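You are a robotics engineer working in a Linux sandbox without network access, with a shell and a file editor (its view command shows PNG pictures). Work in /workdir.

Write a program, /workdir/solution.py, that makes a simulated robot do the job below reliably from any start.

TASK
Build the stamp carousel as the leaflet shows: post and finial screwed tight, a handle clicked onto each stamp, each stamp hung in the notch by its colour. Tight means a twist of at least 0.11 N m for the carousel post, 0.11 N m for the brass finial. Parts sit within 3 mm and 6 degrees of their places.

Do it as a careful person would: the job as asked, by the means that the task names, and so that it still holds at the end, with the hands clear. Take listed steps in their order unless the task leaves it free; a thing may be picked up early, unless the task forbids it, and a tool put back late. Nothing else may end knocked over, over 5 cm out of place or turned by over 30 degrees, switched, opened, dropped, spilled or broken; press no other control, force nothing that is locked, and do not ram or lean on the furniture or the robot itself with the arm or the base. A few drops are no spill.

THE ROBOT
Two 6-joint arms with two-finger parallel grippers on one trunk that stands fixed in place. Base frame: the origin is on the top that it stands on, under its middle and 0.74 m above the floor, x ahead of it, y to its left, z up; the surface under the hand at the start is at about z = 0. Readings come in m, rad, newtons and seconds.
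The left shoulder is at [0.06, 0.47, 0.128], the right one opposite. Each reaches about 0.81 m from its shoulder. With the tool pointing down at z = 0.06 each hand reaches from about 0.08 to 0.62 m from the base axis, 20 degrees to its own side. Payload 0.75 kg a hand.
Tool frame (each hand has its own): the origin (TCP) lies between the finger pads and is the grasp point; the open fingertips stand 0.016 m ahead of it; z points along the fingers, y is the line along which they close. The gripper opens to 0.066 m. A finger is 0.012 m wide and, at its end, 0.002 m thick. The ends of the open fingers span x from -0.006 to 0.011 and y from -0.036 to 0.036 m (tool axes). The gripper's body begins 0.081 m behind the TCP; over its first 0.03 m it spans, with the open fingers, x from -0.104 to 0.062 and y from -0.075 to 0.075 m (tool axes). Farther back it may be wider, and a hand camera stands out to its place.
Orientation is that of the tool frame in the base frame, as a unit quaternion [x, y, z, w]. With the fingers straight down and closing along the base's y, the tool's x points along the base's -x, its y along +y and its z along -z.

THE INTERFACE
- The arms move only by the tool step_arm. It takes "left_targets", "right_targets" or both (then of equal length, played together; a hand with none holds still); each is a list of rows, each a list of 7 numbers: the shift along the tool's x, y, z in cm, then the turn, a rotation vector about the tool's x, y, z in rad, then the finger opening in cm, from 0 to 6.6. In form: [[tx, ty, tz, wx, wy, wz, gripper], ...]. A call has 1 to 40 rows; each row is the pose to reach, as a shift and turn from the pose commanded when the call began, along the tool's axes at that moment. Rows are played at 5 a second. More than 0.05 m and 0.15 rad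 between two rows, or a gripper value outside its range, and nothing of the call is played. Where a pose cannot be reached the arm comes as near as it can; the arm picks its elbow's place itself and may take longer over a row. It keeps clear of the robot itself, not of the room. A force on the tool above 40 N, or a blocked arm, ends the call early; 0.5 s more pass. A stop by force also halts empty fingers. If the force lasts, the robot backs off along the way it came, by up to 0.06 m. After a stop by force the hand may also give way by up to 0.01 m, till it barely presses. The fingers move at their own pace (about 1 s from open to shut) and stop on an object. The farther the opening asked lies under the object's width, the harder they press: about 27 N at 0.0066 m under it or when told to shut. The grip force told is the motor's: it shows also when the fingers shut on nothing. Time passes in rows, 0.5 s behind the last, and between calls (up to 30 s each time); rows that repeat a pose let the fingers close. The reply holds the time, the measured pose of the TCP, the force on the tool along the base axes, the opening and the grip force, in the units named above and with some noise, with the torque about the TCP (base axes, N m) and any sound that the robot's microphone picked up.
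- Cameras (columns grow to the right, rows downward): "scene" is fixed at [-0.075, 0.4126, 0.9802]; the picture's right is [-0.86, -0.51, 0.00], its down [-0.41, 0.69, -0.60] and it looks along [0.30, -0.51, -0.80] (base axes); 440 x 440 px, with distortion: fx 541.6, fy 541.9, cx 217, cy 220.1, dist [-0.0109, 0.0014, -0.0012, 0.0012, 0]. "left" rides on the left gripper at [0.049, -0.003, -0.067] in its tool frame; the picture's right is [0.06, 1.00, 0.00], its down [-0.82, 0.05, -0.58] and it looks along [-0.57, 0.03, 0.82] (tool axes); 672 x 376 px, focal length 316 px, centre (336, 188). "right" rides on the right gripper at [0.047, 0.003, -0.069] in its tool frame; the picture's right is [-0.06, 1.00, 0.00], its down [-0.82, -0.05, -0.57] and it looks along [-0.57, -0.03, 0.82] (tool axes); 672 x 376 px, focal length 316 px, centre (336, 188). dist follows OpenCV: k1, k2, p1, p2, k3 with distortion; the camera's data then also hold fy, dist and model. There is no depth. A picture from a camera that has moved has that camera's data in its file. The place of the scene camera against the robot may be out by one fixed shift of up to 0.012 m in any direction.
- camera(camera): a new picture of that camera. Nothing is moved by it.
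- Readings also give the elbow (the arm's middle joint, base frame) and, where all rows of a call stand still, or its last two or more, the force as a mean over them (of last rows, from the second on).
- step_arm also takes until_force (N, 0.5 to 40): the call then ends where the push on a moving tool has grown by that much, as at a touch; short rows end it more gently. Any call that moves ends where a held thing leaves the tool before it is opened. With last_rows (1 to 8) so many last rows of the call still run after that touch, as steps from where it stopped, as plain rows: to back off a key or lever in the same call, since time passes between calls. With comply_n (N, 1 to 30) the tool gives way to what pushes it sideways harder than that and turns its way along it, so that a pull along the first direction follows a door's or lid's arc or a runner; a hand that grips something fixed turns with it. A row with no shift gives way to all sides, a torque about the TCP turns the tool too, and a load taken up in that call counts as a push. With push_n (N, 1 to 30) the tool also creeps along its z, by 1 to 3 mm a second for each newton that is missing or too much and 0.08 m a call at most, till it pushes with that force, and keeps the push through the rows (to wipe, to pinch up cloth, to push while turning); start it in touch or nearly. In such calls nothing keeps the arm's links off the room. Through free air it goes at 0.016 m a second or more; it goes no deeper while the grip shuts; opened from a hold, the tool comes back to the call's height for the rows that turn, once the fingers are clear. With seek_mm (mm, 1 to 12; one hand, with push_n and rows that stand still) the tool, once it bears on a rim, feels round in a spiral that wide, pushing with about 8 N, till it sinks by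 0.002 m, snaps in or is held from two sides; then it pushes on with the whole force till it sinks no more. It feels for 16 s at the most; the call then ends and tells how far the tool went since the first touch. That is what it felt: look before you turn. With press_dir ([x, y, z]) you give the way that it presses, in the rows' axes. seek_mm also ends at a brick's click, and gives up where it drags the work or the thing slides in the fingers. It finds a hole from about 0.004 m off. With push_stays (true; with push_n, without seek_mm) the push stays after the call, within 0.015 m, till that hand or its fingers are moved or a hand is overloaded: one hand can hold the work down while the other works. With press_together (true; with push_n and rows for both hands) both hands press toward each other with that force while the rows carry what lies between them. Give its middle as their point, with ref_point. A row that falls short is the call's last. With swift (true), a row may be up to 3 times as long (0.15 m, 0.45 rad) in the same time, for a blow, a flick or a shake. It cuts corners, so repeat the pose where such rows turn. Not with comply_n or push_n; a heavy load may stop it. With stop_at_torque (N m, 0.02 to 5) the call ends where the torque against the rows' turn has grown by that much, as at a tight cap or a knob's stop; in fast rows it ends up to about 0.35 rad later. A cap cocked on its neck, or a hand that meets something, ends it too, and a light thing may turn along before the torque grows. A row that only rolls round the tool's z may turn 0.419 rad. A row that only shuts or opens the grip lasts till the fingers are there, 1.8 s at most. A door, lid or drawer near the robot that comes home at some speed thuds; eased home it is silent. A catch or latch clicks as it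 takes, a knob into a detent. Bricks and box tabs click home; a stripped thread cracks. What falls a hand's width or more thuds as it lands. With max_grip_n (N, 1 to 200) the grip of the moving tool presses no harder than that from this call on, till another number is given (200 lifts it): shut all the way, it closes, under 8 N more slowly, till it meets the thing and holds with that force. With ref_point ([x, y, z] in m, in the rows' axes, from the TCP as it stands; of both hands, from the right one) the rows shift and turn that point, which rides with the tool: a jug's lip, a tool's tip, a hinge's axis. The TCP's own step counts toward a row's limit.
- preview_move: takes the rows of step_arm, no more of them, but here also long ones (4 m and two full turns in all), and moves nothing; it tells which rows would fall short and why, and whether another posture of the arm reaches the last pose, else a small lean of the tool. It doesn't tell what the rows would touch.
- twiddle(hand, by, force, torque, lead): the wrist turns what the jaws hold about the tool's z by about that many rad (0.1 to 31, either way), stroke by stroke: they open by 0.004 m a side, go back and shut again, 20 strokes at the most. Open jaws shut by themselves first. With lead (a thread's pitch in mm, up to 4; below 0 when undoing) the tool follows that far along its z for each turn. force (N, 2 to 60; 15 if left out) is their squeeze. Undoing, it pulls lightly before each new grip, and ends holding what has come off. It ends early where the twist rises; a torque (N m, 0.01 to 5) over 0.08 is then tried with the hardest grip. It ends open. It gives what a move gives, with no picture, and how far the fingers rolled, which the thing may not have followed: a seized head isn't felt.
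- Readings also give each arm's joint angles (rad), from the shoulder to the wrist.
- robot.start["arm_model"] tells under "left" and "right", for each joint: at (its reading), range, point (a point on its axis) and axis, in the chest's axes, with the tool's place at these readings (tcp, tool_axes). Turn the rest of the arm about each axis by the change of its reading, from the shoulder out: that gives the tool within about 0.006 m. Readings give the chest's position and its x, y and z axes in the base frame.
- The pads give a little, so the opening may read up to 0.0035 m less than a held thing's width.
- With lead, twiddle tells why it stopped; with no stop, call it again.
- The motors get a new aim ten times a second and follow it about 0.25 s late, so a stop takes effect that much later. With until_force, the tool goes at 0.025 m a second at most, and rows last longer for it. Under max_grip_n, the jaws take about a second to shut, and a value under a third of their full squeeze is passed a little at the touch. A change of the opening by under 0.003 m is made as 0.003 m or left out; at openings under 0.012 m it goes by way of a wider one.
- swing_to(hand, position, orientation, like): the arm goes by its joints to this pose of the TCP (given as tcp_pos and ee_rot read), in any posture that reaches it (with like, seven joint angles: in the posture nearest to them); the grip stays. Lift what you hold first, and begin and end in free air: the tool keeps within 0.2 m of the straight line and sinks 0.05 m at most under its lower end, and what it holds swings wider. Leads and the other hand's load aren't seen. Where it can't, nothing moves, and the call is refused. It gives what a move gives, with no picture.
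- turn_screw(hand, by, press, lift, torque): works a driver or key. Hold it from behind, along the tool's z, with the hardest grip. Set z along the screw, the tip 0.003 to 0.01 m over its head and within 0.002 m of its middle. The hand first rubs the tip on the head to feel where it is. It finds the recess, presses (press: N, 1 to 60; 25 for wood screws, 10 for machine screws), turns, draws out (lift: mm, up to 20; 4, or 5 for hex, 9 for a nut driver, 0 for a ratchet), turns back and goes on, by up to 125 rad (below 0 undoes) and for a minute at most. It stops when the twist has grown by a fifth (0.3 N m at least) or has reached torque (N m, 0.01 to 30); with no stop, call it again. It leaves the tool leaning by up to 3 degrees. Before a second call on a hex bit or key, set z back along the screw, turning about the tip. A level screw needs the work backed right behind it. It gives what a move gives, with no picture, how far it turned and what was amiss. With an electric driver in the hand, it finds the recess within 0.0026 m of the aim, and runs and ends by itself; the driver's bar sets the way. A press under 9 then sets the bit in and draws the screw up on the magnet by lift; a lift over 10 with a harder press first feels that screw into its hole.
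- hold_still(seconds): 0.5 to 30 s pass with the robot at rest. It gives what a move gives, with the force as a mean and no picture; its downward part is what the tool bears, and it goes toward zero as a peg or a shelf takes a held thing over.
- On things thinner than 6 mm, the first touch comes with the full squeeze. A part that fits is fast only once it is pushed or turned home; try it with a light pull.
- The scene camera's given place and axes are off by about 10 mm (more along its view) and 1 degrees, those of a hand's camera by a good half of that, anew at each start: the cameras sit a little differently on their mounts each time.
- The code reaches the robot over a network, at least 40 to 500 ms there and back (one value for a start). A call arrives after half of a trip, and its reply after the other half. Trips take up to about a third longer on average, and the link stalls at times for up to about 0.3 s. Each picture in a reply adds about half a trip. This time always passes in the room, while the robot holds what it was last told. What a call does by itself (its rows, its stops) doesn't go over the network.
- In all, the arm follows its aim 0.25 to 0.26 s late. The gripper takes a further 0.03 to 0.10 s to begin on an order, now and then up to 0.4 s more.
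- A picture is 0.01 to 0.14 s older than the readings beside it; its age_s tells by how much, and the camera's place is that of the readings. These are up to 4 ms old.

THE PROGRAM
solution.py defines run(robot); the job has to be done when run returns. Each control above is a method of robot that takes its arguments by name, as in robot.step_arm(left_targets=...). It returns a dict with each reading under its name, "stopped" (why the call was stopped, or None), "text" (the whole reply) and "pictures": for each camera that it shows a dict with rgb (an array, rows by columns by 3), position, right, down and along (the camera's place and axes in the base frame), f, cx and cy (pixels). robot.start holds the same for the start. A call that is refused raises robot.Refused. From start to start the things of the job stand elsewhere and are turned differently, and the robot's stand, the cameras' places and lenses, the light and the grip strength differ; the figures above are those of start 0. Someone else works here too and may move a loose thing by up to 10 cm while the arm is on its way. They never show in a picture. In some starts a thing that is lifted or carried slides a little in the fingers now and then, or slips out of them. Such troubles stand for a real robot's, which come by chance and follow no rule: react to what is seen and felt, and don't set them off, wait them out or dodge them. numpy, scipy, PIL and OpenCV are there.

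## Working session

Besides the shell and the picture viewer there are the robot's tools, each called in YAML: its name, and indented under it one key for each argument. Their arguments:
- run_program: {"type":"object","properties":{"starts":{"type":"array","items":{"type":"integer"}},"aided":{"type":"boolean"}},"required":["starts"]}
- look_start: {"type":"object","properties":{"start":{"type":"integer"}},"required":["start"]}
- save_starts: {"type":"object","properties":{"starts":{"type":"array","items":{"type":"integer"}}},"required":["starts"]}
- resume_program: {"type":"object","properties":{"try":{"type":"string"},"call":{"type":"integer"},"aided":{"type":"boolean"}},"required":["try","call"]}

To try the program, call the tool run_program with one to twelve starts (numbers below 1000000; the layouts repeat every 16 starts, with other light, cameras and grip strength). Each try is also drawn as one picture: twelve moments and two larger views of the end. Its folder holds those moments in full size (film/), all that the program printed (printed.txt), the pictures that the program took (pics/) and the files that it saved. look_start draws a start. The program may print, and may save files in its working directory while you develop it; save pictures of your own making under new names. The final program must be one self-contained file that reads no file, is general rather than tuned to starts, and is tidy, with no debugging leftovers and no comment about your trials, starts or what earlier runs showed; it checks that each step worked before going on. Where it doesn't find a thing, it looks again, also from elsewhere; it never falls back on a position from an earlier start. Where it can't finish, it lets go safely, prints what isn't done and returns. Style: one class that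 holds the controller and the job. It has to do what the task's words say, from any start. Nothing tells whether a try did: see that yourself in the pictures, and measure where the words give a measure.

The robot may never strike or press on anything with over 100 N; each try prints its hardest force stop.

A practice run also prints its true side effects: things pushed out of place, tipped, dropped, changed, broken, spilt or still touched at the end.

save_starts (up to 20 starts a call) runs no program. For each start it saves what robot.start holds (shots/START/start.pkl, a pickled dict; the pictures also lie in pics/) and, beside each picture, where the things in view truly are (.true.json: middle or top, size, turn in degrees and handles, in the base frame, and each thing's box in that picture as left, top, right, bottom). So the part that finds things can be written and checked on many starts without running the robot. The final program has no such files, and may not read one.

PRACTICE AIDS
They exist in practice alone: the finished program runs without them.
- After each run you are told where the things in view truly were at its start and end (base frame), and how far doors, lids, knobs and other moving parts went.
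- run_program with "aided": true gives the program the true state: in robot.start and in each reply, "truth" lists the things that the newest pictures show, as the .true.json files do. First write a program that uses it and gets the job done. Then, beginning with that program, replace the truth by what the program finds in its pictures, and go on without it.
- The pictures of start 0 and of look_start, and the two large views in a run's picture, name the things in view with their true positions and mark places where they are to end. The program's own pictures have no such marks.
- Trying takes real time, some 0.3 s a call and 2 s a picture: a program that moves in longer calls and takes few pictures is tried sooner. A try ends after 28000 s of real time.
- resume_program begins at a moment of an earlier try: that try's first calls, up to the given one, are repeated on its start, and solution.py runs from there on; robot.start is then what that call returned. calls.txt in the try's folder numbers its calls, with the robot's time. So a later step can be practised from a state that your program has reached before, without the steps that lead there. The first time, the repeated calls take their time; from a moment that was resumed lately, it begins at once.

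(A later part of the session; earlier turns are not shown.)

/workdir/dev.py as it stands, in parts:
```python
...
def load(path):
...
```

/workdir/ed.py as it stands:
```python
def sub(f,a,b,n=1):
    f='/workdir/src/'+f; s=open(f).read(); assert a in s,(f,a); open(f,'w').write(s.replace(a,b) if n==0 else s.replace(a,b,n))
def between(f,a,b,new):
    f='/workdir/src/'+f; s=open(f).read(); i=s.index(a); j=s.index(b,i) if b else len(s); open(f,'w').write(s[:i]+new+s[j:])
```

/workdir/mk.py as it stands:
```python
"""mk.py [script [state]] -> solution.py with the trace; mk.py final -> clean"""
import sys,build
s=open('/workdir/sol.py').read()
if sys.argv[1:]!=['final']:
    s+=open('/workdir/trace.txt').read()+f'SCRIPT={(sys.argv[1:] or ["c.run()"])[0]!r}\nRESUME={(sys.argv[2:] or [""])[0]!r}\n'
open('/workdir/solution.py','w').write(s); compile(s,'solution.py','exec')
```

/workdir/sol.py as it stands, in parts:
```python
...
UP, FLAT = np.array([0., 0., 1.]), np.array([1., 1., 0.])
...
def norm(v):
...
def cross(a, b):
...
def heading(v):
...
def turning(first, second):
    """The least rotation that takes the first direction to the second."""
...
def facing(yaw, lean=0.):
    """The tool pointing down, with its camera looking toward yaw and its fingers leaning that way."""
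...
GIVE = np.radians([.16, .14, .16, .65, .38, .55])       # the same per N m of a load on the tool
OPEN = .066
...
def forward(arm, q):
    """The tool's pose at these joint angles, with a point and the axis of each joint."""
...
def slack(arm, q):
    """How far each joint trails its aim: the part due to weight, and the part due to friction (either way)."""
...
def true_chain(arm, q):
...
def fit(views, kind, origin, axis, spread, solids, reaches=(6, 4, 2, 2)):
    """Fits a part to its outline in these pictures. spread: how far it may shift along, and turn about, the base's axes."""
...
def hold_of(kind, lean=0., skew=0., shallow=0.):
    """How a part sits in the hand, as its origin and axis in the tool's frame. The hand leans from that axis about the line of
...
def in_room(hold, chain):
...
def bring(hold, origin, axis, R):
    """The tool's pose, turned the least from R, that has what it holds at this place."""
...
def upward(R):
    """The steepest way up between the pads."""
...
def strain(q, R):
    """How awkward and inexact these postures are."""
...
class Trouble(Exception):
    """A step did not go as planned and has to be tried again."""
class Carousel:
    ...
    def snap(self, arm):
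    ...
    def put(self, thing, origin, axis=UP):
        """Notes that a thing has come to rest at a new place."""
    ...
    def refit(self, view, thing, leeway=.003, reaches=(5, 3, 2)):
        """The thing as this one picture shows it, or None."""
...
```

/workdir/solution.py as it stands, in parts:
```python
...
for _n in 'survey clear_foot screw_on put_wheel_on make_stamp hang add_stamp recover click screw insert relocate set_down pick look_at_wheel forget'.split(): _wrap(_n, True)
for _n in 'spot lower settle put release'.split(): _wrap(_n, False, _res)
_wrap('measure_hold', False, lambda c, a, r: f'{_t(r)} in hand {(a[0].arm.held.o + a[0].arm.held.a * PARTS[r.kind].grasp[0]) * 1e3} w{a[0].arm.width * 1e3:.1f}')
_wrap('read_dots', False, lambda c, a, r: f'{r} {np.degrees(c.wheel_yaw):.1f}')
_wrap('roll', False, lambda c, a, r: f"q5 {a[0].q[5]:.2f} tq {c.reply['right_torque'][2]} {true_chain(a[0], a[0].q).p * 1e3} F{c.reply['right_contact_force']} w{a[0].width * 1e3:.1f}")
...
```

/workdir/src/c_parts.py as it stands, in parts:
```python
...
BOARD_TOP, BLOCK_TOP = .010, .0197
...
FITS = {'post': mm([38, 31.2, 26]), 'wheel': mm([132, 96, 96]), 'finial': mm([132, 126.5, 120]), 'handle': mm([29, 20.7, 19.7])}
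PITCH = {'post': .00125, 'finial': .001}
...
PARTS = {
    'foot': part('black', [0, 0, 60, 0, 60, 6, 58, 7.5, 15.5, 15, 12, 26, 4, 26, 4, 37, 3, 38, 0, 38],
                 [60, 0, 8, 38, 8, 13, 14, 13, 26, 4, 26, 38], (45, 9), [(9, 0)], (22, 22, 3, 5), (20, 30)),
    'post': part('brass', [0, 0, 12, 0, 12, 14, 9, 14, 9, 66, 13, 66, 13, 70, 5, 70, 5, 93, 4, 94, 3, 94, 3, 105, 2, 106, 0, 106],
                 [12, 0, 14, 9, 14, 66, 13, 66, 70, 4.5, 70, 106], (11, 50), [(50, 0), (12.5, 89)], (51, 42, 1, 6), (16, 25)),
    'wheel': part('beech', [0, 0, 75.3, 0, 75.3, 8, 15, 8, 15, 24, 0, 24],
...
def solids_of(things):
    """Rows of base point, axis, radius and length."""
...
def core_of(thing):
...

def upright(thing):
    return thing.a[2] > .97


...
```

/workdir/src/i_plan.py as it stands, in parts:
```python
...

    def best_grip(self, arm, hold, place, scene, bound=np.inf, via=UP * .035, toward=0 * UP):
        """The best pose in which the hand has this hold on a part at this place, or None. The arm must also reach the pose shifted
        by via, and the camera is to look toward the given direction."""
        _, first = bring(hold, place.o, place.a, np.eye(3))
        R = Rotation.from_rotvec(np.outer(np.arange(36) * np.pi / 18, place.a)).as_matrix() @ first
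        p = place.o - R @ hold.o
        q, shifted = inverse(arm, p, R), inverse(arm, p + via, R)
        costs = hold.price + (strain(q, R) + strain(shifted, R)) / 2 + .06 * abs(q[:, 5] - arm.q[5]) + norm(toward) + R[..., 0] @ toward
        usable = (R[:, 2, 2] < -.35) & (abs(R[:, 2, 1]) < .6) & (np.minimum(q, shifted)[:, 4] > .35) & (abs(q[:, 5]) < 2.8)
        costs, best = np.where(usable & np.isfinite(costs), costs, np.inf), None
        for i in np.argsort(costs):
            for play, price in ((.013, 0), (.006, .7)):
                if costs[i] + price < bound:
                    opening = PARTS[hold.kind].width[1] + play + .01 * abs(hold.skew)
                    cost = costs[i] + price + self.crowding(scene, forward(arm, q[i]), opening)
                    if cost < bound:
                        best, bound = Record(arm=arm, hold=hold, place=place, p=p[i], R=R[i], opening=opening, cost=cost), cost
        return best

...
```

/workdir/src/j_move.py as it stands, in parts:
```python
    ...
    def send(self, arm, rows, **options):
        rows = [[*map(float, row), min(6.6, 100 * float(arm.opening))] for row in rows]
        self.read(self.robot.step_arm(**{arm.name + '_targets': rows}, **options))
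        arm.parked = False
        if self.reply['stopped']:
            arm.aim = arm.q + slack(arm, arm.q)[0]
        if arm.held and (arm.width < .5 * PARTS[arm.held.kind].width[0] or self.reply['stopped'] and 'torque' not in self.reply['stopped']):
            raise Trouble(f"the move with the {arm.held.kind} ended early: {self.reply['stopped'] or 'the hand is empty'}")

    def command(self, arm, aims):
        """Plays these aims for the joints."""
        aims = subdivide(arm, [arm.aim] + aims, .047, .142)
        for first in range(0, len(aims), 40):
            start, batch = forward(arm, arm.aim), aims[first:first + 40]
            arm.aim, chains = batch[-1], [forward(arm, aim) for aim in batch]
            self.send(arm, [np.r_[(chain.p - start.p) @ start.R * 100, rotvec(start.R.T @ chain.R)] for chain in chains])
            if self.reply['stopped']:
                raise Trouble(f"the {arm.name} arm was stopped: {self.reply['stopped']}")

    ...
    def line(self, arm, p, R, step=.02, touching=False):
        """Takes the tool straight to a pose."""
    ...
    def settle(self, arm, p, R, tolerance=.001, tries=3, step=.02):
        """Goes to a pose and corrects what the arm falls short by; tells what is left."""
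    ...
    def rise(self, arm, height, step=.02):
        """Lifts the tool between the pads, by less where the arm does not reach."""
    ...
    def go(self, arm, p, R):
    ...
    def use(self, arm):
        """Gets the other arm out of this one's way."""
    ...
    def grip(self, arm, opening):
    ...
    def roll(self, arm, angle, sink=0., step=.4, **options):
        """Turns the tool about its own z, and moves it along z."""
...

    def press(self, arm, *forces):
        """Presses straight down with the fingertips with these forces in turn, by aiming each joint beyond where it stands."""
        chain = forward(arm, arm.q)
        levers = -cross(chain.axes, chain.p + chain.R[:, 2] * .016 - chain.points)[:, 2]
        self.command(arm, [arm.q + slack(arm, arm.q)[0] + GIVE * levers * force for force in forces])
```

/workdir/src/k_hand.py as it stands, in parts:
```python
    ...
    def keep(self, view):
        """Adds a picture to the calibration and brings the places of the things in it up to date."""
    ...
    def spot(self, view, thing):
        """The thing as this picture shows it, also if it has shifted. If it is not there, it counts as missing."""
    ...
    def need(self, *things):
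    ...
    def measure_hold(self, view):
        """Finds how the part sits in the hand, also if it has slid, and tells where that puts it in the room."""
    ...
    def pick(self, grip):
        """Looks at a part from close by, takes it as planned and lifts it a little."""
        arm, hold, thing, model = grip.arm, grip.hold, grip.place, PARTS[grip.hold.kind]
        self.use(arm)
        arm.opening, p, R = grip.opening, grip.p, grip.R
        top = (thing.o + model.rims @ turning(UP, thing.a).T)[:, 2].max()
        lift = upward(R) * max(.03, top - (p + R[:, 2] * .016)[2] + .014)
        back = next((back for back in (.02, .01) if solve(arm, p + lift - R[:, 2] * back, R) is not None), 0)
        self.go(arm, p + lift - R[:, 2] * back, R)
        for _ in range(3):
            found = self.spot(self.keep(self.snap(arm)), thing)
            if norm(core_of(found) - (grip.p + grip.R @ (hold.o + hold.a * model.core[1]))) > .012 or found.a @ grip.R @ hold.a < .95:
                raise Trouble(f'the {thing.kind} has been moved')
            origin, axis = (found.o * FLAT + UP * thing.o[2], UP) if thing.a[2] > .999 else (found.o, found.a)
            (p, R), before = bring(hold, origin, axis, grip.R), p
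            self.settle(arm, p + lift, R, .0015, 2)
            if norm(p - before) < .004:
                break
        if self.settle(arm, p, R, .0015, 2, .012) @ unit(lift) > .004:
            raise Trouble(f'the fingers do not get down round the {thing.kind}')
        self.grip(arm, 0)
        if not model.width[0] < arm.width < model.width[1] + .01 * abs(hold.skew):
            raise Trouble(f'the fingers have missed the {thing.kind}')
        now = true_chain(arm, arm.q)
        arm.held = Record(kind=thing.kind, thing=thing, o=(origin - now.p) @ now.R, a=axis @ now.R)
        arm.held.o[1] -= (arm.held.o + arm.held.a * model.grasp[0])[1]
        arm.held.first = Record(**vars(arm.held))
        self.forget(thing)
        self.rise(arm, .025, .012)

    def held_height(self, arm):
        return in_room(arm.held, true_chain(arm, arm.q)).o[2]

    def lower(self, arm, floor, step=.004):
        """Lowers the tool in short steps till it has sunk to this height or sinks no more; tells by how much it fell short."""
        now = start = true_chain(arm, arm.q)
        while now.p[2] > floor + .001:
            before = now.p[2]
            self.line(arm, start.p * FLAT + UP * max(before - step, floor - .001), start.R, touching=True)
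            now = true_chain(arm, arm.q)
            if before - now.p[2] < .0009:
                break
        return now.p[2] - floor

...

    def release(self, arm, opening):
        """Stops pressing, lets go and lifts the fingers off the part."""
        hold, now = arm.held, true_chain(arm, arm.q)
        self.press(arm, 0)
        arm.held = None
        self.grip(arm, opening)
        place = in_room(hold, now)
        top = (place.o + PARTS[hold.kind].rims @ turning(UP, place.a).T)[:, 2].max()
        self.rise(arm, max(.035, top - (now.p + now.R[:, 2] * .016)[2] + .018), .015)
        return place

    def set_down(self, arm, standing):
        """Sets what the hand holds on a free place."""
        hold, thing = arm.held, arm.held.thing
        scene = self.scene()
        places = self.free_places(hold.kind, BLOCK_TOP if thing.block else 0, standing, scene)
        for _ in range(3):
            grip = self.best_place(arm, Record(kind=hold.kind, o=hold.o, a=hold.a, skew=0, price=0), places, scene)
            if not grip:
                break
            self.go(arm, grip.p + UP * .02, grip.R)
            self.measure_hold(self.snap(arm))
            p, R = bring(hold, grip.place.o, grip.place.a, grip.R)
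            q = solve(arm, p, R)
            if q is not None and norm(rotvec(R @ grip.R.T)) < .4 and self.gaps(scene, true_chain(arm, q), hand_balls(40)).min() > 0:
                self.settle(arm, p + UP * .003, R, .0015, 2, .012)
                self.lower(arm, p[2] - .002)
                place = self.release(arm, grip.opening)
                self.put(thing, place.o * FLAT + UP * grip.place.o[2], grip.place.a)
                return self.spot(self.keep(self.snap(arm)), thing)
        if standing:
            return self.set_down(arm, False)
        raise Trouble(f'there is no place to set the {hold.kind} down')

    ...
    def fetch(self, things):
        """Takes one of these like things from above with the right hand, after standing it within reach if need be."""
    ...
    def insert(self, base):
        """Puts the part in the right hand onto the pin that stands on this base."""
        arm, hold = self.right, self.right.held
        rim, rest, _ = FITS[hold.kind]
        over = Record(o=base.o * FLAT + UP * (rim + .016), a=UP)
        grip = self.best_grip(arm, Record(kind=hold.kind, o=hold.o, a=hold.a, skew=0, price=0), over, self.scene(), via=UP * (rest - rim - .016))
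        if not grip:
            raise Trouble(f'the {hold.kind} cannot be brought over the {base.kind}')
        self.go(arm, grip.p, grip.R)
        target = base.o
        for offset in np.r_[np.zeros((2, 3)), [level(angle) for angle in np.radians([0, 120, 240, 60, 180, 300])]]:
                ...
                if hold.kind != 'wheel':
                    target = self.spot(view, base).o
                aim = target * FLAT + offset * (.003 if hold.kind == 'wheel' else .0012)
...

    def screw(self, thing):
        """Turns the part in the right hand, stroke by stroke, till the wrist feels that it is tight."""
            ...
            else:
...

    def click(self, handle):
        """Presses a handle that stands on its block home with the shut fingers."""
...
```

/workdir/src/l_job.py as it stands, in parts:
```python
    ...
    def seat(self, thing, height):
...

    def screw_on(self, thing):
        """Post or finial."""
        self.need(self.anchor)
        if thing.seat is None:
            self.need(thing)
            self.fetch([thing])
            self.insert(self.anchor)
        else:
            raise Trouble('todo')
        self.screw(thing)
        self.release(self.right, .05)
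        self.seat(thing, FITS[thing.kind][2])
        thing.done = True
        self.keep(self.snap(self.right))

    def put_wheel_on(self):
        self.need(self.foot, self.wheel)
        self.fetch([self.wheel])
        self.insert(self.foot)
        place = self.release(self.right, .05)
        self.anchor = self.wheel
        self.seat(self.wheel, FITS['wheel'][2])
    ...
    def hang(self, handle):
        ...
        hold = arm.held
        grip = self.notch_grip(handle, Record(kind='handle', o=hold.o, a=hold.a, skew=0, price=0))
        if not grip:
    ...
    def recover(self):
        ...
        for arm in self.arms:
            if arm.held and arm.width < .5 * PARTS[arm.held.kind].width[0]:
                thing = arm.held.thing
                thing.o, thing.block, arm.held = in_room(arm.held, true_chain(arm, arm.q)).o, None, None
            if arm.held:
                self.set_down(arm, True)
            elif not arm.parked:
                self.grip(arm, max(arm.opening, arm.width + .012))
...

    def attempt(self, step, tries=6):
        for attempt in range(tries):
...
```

```bash
cd /workdir; head -52 runs/025_start0/printed.txt | cut -c1-200
```

```text
#0 t0 survey 
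  #34 t47 put foot[ 262.  -176.7    0. ] [ 262.  -176.7   -0. ] -> foot[ 262.  -176.7    0. ]
  #34 t47 put wheel[ 418.8 -421.4    0. ] [ 418.8 -421.4   -0. ] -> wheel[ 418.8 -421.4    0. ]
  #34 t47 put post[ 258.  -341.6    0. ] [ 258.  -341.6   -0. ] -> post[ 258.  -341.6    0. ]
  #34 t47 put red[213.   -8.3   0. ] [213.   -8.3  -0. ] -> red[213.   -8.3   0. ]
  #34 t47 put yellow[ 273.9   69.5    0. ] [273.9  69.5  -0. ] -> yellow[ 273.9   69.5    0. ]
  #34 t47 put green[ 161.1 -313.8    0. ] [ 161.1 -313.8   -0. ] -> green[ 161.1 -313.8    0. ]
  #34 t47 put blue[ 193.9   82.8    0. ] [193.9  82.8  -0. ] -> blue[ 193.9   82.8    0. ]
  #34 t47 put purple[ 197.8  154.8    0. ] [197.8 154.8  -0. ] -> purple[ 197.8  154.8    0. ]
  #34 t47 put pink[ 461.3  103.8    0. ] [ 461.3  103.8    0.2] [  -0.3   -0.5 1000. ] -> pink[ 461.3  103.8    0. ]
  #34 t47 put finial[ 292.3 -425.6    0. ] [ 292.3 -425.6    0.6] [    0.2     0.4  1000. ] -> finial[ 292.3 -425.6    0. ]
  #34 t47 put handle[471.1 -12.9  10. ] [471.1 -12.9  11.6] [    0.3     1.3  1000. ] -> handle[471.1 -12.9  10. ]
  #34 t47 put handle[ 448.3 -115.9    9.2]a[-99.6  -3.9   7.5] [ 448.3 -115.9   10.2] [-996.5  -38.9   74.5] -> handle[ 448.3 -115.9    9.2]a[-99.6  -3.9   7.5]
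  #34 t47 put handle[ 446.2    2.    20.5]a[-80.   59.8   4.5] [ 446.2    2.    21.6] [-800.   598.3   44.8] -> handle[ 446.2    2.    20.5]a[-80.   59.8   4.5]
  #34 t47 put handle[ 370.1   25.6   10.2]a[-30.8 -95.    5.1] [ 370.1   25.6   11. ] [-308.4 -949.9   51.5] -> handle[ 370.1   25.6   10.2]a[-30.8 -95.    5.1]
  #34 t47 put handle[ 511.9 -152.4   11.4]a[-95.7 -29.    2.6] [ 511.9 -152.4   11.6] [-956.6 -290.2   26.1] -> handle[ 511.9 -152.4   11.4]a[-95.7 -29.    2.6]
  #34 t47 put handle[ 535.5   50.9   10. ]a[ 57.   82.    5.7] [ 535.5   50.9   10.9] [ 569.7  819.9   57. ] -> handle[ 535.5   50.9   10. ]a[ 57.   82.    5.7]
#34 t47 clear_foot 
#34 t47 screw_on post[ 262.9 -339.7    0. ]
  #34 t47 pick R post[ 262.9 -339.7    0. ] lean0 skew0.0 price0.0 c0.0 open38
    #36 t55 spot  post[ 262.1 -339.6    0. ] -> post[ 260.3 -338.9   -0.2]s0.89/1.0
    #38 t57 settle R [ 259.5 -338.4  136. ]  1.5 2 -> [-0.2 -0.2 -2.1]
    #39 t59 settle R [ 259.5 -338.4   61. ]  1.5 2 12.0 -> [-0.3  0.3  0. ]
    #40 t60 forget post[ 262.1 -339.6    0. ]
  #41 t62 insert foot[ 267.8 -176.2    0. ]
    #43 t65 measure_hold  -> post[ 269.6 -176.2   53.8] in hand [ 2.9 -0.2 10. ] w20.8
    #43 t65 spot  foot[ 267.8 -176.2    0. ] -> foot[ 267.9 -175.7   -0.3]s1.00/0.4
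    #45 t66 measure_hold  -> post[ 268.9 -175.9   46.5] in hand [ 2.9 -0.2 10. ] w20.8
    #45 t66 spot  foot[ 267.8 -176.2    0. ] -> foot[ 268.2 -175.4   -0.1]s1.00/0.3
    #47 t67 measure_hold  -> post[ 268.4 -174.9   43.2] in hand [ 2.9 -0.2  9.9] w20.8
    #47 t67 spot  foot[ 267.8 -176.2    0. ] -> foot[ 267.7 -176.    -0.1]s1.00/0.4
    #49 t68 measure_hold  -> post[ 267.1 -175.1   41.1] in hand [ 2.9 -0.2 10. ] w20.8
    #49 t68 spot  foot[ 267.8 -176.2    0. ] -> foot[ 267.8 -175.9   -0.1]s1.00/0.3
    #51 t70 measure_hold  -> post[ 267.1 -175.8   40.7] in hand [ 2.9 -0.2 10. ] w20.8
    #51 t70 spot  foot[ 267.8 -176.2    0. ] -> foot[ 267.5 -176.1   -0.3]s1.00/0.3
    #54 t73 lower R 91.2 -> 0.6
    #55 t73 measure_hold  -> post[ 267.7 -175.7   30.9] in hand [ 2.9 -0.2 10. ] w20.8
  #55 t73 screw post[ 262.1 -339.6    0. ]
    #56 t76 roll R 4642.0 0.9 -> q5 2.73 tq 0.06 [ 267.8 -181.3   89.5] F[-3.6, -7.0, 7.3] w20.3
    #58 t82 roll R -5487.0 -> q5 -2.73 tq 0.01 [ 265.5 -177.    87.6] F[0.2, 0.6, 0.5] w35.4
    #60 t84 settle R [ 266.9 -176.3   90.9]  1.0 2 -> [-0.1  0.7  1.4]
    #62 t88 roll R 5483.0 1.1 -> q5 2.73 tq 0.06 [ 267.8 -178.4   90.2] F[0.8, 1.5, -0.9] w20.8
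    #64 t92 roll R -5495.0 -> q5 -2.73 tq -0.01 [ 265.9 -177.2   91.3] F[0.5, 0.2, -0.9] w34.8
    #66 t95 settle R [ 266.9 -176.3   89.8]  1.0 2 -> [-0.5  0.4  0.3]
    #68 t99 roll R 5481.0 1.1 -> q5 2.73 tq 0.02 [ 267.4 -176.    89.7] F[-0.4, -1.8, -1.6] w20.8
    #70 t104 roll R -5495.0 -> q5 -2.75 tq -0.01 [ 267.8 -175.7   91.4] F[0.5, -0.2, -0.9] w34.8
    #72 t106 settle R [ 266.9 -176.3   88.8]  1.0 2 -> [-0.1 -0.3 -0.7]
    #74 t110 roll R 5488.0 1.1 -> q5 2.74 tq 0.08 [ 266.3 -176.2   88.1] F[-0.8, -1.3, -2.5] w20.3
    #76 t115 roll R -5495.0 -> q5 -2.74 tq -0.04 [ 266.5 -175.1   89.3] F[0.6, -0.7, -2.9] w35.4
    #78 t117 settle R [ 266.9 -176.3   87.7]  1.0 2 -> [ 0.5  0.1 -1. ]
    #80 t122 roll R 5490.0 1.1 -> q5 2.73 tq 0.05 [ 267.  -174.6   87.3] F[1.7, 1.6, 0.0] w20.3
    #82 t126 roll R -5485.0 -> q5 -2.73 tq 0.02 [ 266.7 -174.5   87.5] F[1.2, 2.8, -1.0] w35.1
```

```bash
cd /workdir; cat > tr.py <<'E'
import dev,sys
L=dev.load(f'runs/{sys.argv[1]}/log.pkl'); a,b=map(int,sys.argv[2:4])
for i,(n,k,r) in enumerate(L):
    if a<=i<=b: print(i,n[:4],r.get('clock',''),r.get('right_torque',''),r.get('right_joint angles',[0])[-1],r.get('right_gripper_force',''),[(t['name'][-6:],t['centre'],t['yaw'],t['tilt']) for t in r.get('truth',[]) if any(x in t['name'] for x in sys.argv[4:])])
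E
python3 tr.py 025_start0 54 104 post foot | awk 'NR<4 || NR%2==1' | cut -c1-190
```

```text
54 step 73.0 [-0.22, 0.08, -0.03] -1.892 27.4 [('l foot', [0.264, -0.175, 0.019], 45.0, 0), ('l post', [0.264, -0.175, 0.084], 123.0, 0)]
55 came   0  [('l foot', [0.264, -0.175, 0.019], 45.0, 0), ('l post', [0.264, -0.175, 0.084], 123.0, 0)]
56 step 76.2 [0.07, -0.17, 0.06] 2.735 27.2 [('l foot', [0.264, -0.178, 0.019], 42.0, 0), ('l post', [0.264, -0.178, 0.083], -140.0, 0)]
58 step 81.5 [-0.05, 0.03, 0.01] -2.731 0.1 [('l foot', [0.264, -0.178, 0.019], 42.0, 0), ('l post', [0.264, -0.178, 0.083], -140.0, 0)]
60 step 83.6 [-0.02, 0.06, -0.05] -2.731 0.0 [('l foot', [0.264, -0.178, 0.019], 42.0, 0), ('l post', [0.264, -0.178, 0.083], -140.0, 0)]
62 step 88.0 [-0.04, -0.07, 0.06] 2.733 27.8 [('l foot', [0.264, -0.178, 0.019], 42.0, 0), ('l post', [0.264, -0.178, 0.082], -92.0, 0)]
64 step 92.5 [0.03, -0.02, -0.01] -2.735 0.0 [('l foot', [0.264, -0.178, 0.019], 42.0, 0), ('l post', [0.264, -0.178, 0.082], -92.0, 0)]
66 step 94.6 [0.0, 0.0, 0.0] -2.737 0.2 [('l foot', [0.264, -0.178, 0.019], 42.0, 0), ('l post', [0.264, -0.178, 0.082], -92.0, 0)]
68 step 99.0 [0.13, -0.13, 0.02] 2.735 27.0 [('l foot', [0.263, -0.177, 0.019], -148.0, 0), ('l post', [0.263, -0.177, 0.082], -44.0, 0)]
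70 step 103.7 [0.04, 0.05, -0.01] -2.745 0.0 [('l foot', [0.263, -0.177, 0.019], -148.0, 0), ('l post', [0.263, -0.177, 0.081], -44.0, 0)]
72 step 105.8 [0.03, -0.03, 0.01] -2.738 0.0 [('l foot', [0.263, -0.177, 0.019], -148.0, 0), ('l post', [0.263, -0.177, 0.081], -44.0, 0)]
74 step 110.2 [0.12, -0.15, 0.08] 2.738 26.9 [('l foot', [0.262, -0.176, 0.019], -60.0, 0), ('l post', [0.262, -0.176, 0.081], 2.0, 0)]
76 step 114.7 [0.09, -0.02, -0.04] -2.737 0.1 [('l foot', [0.262, -0.176, 0.019], -60.0, 0), ('l post', [0.262, -0.176, 0.081], 2.0, 0)]
78 step 116.8 [0.08, -0.11, 0.01] -2.742 0.1 [('l foot', [0.262, -0.176, 0.019], -60.0, 0), ('l post', [0.262, -0.176, 0.081], 2.0, 0)]
80 step 121.5 [-0.07, -0.17, 0.05] 2.731 26.9 [('l foot', [0.262, -0.176, 0.019], 129.0, 0), ('l post', [0.262, -0.176, 0.081], 48.0, 0)]
82 step 125.9 [-0.05, -0.02, 0.02] -2.733 0.0 [('l foot', [0.262, -0.176, 0.019], 129.0, 0), ('l post', [0.262, -0.176, 0.081], 48.0, 0)]
84 step 128.0 [0.03, -0.09, 0.01] -2.733 0.0 [('l foot', [0.262, -0.176, 0.019], 129.0, 0), ('l post', [0.262, -0.176, 0.081], 48.0, 0)]
86 step 132.6 [0.07, -0.01, 0.0] 2.742 27.1 [('l foot', [0.262, -0.176, 0.019], 129.0, 0), ('l post', [0.262, -0.176, 0.08], 95.0, 0)]
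88 step 138.3 [-0.01, 0.02, -0.02] -2.737 0.0 [('l foot', [0.262, -0.176, 0.019], 129.0, 0), ('l post', [0.262, -0.176, 0.08], 95.0, 0)]
90 step 140.4 [0.1, -0.03, -0.05] -2.737 0.0 [('l foot', [0.262, -0.176, 0.019], 129.0, 0), ('l post', [0.262, -0.176, 0.08], 95.0, 0)]
92 step 145.3 [-0.13, 0.15, 0.01] 2.742 27.2 [('l foot', [0.262, -0.176, 0.019], -163.0, 0), ('l post', [0.262, -0.176, 0.08], 142.0, 0)]
94 step 149.8 [0.1, -0.03, 0.0] -2.742 0.1 [('l foot', [0.262, -0.176, 0.019], -163.0, 0), ('l post', [0.262, -0.176, 0.08], 141.0, 0)]
96 step 151.9 [0.1, -0.11, 0.02] -2.74 0.1 [('l foot', [0.262, -0.176, 0.019], -163.0, 0), ('l post', [0.262, -0.176, 0.08], 141.0, 0)]
98 step 156.6 [-0.11, 0.08, 0.01] 2.745 26.7 [('l foot', [0.263, -0.177, 0.019], 5.0, 0), ('l post', [0.263, -0.177, 0.079], -173.0, 0)]
100 step 161.0 [0.1, 0.0, -0.01] -2.735 0.0 [('l foot', [0.264, -0.176, 0.019], 5.0, 0), ('l post', [0.264, -0.176, 0.079], -173.0, 0)]
102 step 163.1 [0.07, -0.13, -0.01] -2.728 0.0 [('l foot', [0.264, -0.176, 0.019], 5.0, 0), ('l post', [0.264, -0.176, 0.079], -173.0, 0)]
104 step 167.5 [0.03, 0.04, -0.03] 2.744 26.9 [('l foot', [0.262, -0.175, 0.019], 131.0, 0), ('l post', [0.262, -0.175, 0.079], -126.0, 0)]
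```

```bash
cd /workdir; python3 - <<'E'
import dev,numpy as np
np.set_printoptions(precision=2,suppress=True,linewidth=200,sign=' ')
L=dev.load('runs/025_start0/log.pkl')
for i in range(76,94):
    n,k,r=L[i]; print(i,np.array(k['right_targets'][-1])[:6]*[10,10,10,57,57,57],np.degrees(r['right_joint angles'])[[0,1,3,4,5]],np.array(r['right_tcp_pos'])*1e3,r['right_contact_force'])
E
```

```text
76 [   0.      0.      0.      0.      0.   -313.22] [ 55.29   5.9  110.18  -0.17  64.52] [ 263.7 -176.5   88.8] [0.6, -0.7, -2.9]
77 [ 0.12  1.61  8.76 -0.49 -1.16  0.48] [ 55.12   6.3  110.18  -0.29  64.4 ] [ 265.2 -177.5   85.8] [-2.1, -3.0, -0.4]
78 [-0.42 -2.29 -8.55  0.68  1.1  -0.2 ] [ 55.12   6.3  110.18  -0.17  64.52] [ 264.7 -177.5   85.9] [-0.2, 1.6, -2.5]
79 [ 0.  0.  0.  0.  0.  0.] [ 55.12   6.3  110.18  -0.11  64.52] [ 264.6 -177.3   86.5] [2.7, 1.4, -0.6]
80 [   0.      0.      1.09    0.      0.    312.93] [  55.18    6.19  110.18    0.     64.23] [ 264.  -176.1   86.3] [1.7, 1.6, 0.0]
81 [ 0.  0.  0.  0.  0.  0.] [  55.18    6.19  110.18    0.17   64.23] [ 263.7 -175.8   86.5] [1.0, 1.2, -2.6]
82 [   0.      0.      0.      0.      0.   -312.64] [  55.29    6.19  110.18    0.     64.29] [ 264.1 -175.7   87.1] [1.2, 2.8, -1.0]
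83 [-3.39  3.86  4.23 -0.48 -0.6   0.14] [ 55.29   6.07 110.29  -0.29  64.23] [ 264.5 -176.4   86.3] [2.5, 2.4, -0.1]
84 [-1.33 -0.13  8.31 -0.34 -1.38  0.44] [ 55.29   6.59 110.52  -0.29  64.23] [ 263.4 -177.9   82.9] [-0.6, 0.7, 1.0]
85 [ 0.  0.  0.  0.  0.  0.] [  55.12    6.7   110.52    0.11   64.29] [ 263.  -178.1   82.4] [0.6, 0.6, 4.8]
86 [   0.      0.      1.09    0.      0.    312.42] [  55.12    6.7   110.7     0.11   64.  ] [ 263.2 -178.5   81. ] [-0.9, 0.1, 3.6]
87 [ 0.  0.  0.  0.  0.  0.] [  55.12    6.7   110.81    0.17   63.88] [ 263.3 -178.4   80.9] [0.4, 0.7, 0.8]
88 [   0.      0.      0.      0.      0.   -313.22] [  55.12    6.7   110.98    0.11   63.83] [ 262.6 -179.3   79.7] [0.8, 2.1, 0.2]
89 [  4.46  -2.67 -12.81   0.68   2.06   0.51] [  55.12    6.19  110.92    0.     63.83] [ 263.4 -178.4   83.4] [-0.5, 1.1, -2.3]
90 [ 0.63 -0.2  -1.3  -0.04  0.03  0.04] [  55.12    6.07  110.7     0.     64.11] [ 263.8 -178.    85. ] [0.2, -0.7, -2.0]
91 [ 0.  0.  0.  0.  0.  0.] [ 55.29   6.07 110.58  -0.29  64.11] [ 263.6 -177.5   85.4] [0.0, -0.4, -2.4]
92 [   0.      0.      1.09    0.      0.    312.36] [ 55.29   6.07 110.58  -0.29  64.  ] [ 263.5 -177.2   85.5] [-0.2, -0.3, -0.7]
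93 [ 0.  0.  0.  0.  0.  0.] [ 55.29   6.07 110.52  -0.11  64.  ] [ 263.7 -176.7   86. ] [-0.5, -0.7, -1.3]
```

```bash
cd /workdir; python3 - <<'E'
from ed import *
between('j_move.py',"        if arm.held and (arm.width","    def command",'''        if arm.held and arm.width < .5 * PARTS[arm.held.kind].width[0]:
            thing = arm.held.thing
            thing.o, thing.block, arm.held = in_room(arm.held, true_chain(arm, arm.q)).o, None, None
            raise Trouble(f'the {thing.kind} has slipped out of the hand')

''')
between('j_move.py',"    def press",None,'''    def press(self, arm, *forces):
        """Presses straight down with the fingertips with these forces in turn, by aiming each joint beyond where it stands."""
        chain, (sag, friction) = forward(arm, arm.q), slack(arm, arm.q)
        levers = -cross(chain.axes, chain.p + chain.R[:, 2] * .016 - chain.points)[:, 2]
        self.command(arm, [arm.q + sag + GIVE * levers * force + friction * np.clip(levers * force / 2, -.6, .6) for force in forces])

''')
sub('i_plan.py',"via=UP * .035, toward=0 * UP):","via=UP * .035, toward=0 * UP, roll=None):")
sub('i_plan.py',"by via, and the camera is to look toward the given direction.","by via; the camera is to look toward the given direction, and the last joint is to stand near roll.")
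sub('i_plan.py',"costs = hold.price + (strain(q, R) + strain(shifted, R)) / 2 + .06 * abs(q[:, 5] - arm.q[5]) + norm(toward) + R[..., 0] @ toward",
 "costs = (hold.price + (strain(q, R) + strain(shifted, R)) / 2 + .06 * abs(q[:, 5] - (roll or arm.q[5]))\n                 + norm(toward) + R[..., 0] @ toward)")
f='k_hand.py'
sub(f,"(found.o * FLAT + UP * thing.o[2], UP) if","(core_of(found) * FLAT + UP * thing.o[2], UP) if")
sub(f,"""o=(origin - now.p) @ now.R, a=axis @ now.R)""","""o=(origin - now.p) @ now.R, a=axis @ now.R, skew=0, price=0)""")
sub(f,"Record(kind=hold.kind, o=hold.o, a=hold.a, skew=0, price=0)","hold",0)
sub(f,"via=UP * (rest - rim - .016))","via=UP * (rest - rim - .016), roll=-2 * (hold.kind in PITCH))")
sub(f,"target = self.spot(view, base).o","target = core_of(self.spot(view, base))")
sub(f,'''        self.rise(arm, .025, .012)
''','''        self.rise(arm, .025, .012)
        if thing.block:
            self.check_stamp(arm, Record(o=origin, a=axis))

    def check_stamp(self, arm, before):
        """Makes sure that the block has come up with its handle."""
        view, handle = self.snap(arm), arm.held.thing
        held, block = self.measure_hold(view), handle.block
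        lifted, left = (fit([view], block.kind, place.o - place.a * BLOCK_TOP, place.a, [.002] * 3 + [.03] * 3, solids_of([held]), (8, 5, 3, 2))
                        for place in (held, before))
        if left and left.score > max(.5, lifted.score if lifted else 0):
            handle.block = None
            self.put(block, left.o, left.a)
            raise Trouble(f'the handle has come off the {block.kind} block')
''')
between(f,"    def screw(self","    def click",'''    def regrip(self, thing, roll):
        """Takes a new grip on a part that sits on the carousel's axis, and presses it down so that the foot stays still."""
        arm, model = self.right, PARTS[thing.kind]
        self.press(arm, 0)
        self.grip(arm, model.width[1] + .01)
        self.roll(arm, roll - arm.q[5])
        view = self.keep(self.snap(arm))
        origin = self.spot(view, self.anchor).o * FLAT + UP * (FITS[thing.kind][2] + .001)
        p, R = bring(hold_of(thing.kind), origin, UP, view.chain.R)
        for _ in range(2):
            self.settle(arm, p, R, .0015)
            self.grip(arm, 0)
            if model.width[0] < arm.width < model.width[1]:
                return self.bear_down(arm)
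            self.grip(arm, model.width[1] + .01)
            p = p + UP * .002
        raise Trouble(f'the fingers have missed the {thing.kind}')

    def bear_down(self, arm):
        now = true_chain(arm, arm.q)
        self.line(arm, now.p - UP * .003, now.R, touching=True)

    def screw(self, thing):
        """Turns a part stroke by stroke till the wrist feels that it is tight."""
        arm, (_, rest, home), pitch = self.right, FITS[thing.kind], PITCH[thing.kind]
        turned, snug, firm = 0., 0, 0
        while turned * pitch / (2 * np.pi) < 2.5 * (rest - home):
            if arm.q[5] > 2.3 or arm.opening:
                self.regrip(thing, .8 if snug else -2.75)
            before = arm.q[5]
            if snug:
                self.roll(arm, .1, step=.035)
            else:
                self.roll(arm, 2.75 - before, (2.75 - before) * pitch / (2 * np.pi), stop_at_torque=.13)
            turned += arm.q[5] - before
            torque = self.reply['right_torque'][2]
            firm += snug > 0 and torque > .16
            if firm > 3 or firm > 1 and torque > .24:
                return
            snug = 4 if torque > .11 or self.reply['stopped'] else max(snug - 1, 0)
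        raise Trouble(f'the {thing.kind} does not get tight')

''')
between(f,"    def release(","    def set_down",'''    def release(self, arm, opening, place=None):
        """Stops pressing, lets go and lifts the fingers off the part; tells where that was."""
        now = true_chain(arm, arm.q)
        place, arm.held = place or in_room(arm.held, now), None
        self.press(arm, 0)
        self.grip(arm, opening)
        self.rise(arm, max(.035, top_of(place) - (now.p + now.R[:, 2] * .016)[2] + .018), .015)
        return place

''')
sub(f,'''        top = (thing.o + model.rims @ turning(UP, thing.a).T)[:, 2].max()
        lift = upward(R) * max(.03, top - (p''','''        lift = upward(R) * max(.03, top_of(thing) - (p''')
sub('c_parts.py','def upright(thing):','''def top_of(thing):
    return thing.o[2] + (PARTS[thing.kind].rims @ turning(UP, thing.a)[2]).max()


def upright(thing):''')
f='l_job.py'
sub(f,"Record(kind='handle', o=hold.o, a=hold.a, skew=0, price=0)","hold")
between(f,"    def screw_on","    def put_wheel_on",'''    def screw_on(self, thing):
        """Post or finial."""
        arm = self.right
        self.need(self.anchor, thing)
        if thing.seat is None:
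            self.fetch([thing])
            self.insert(self.anchor)
            arm.held = None
            self.seat(thing, FITS[thing.kind][1])
            self.bear_down(arm)
        else:
            self.use(arm)
            arm.opening = OPEN
            self.go(arm, thing.o * FLAT + UP * (top_of(thing) + .035), facing(heading(thing.o - arm.shoulder)))
        self.screw(thing)
        self.seat(thing, FITS[thing.kind][2])
        self.release(arm, .05, thing)
        found = self.refit(self.keep(self.snap(arm)), thing, .009)
        thing.done = True

''')
between(f,"            if arm.held and arm.width","            if arm.held:",'''            if arm.held:
                self.grip(arm, 0)
''')
sub(f,'''                self.grip(arm, 0)
            if arm.held:
''','''                self.grip(arm, 0)
''')
sub(f,"def attempt(self, step, tries=6)","def attempt(self, step, tries=3)")
E
sed -i "s/for _n in 'spot lower settle put release'.split()/for _n in 'spot lower settle release'.split()/; s/^_wrap('read_dots'/_wrap('put', False, lambda c, a, r: '')\n_wrap('read_dots'/" trace.txt
python3 mk.py "c.blocks=c.blocks; c.run()"
```

```text
(no output)
```

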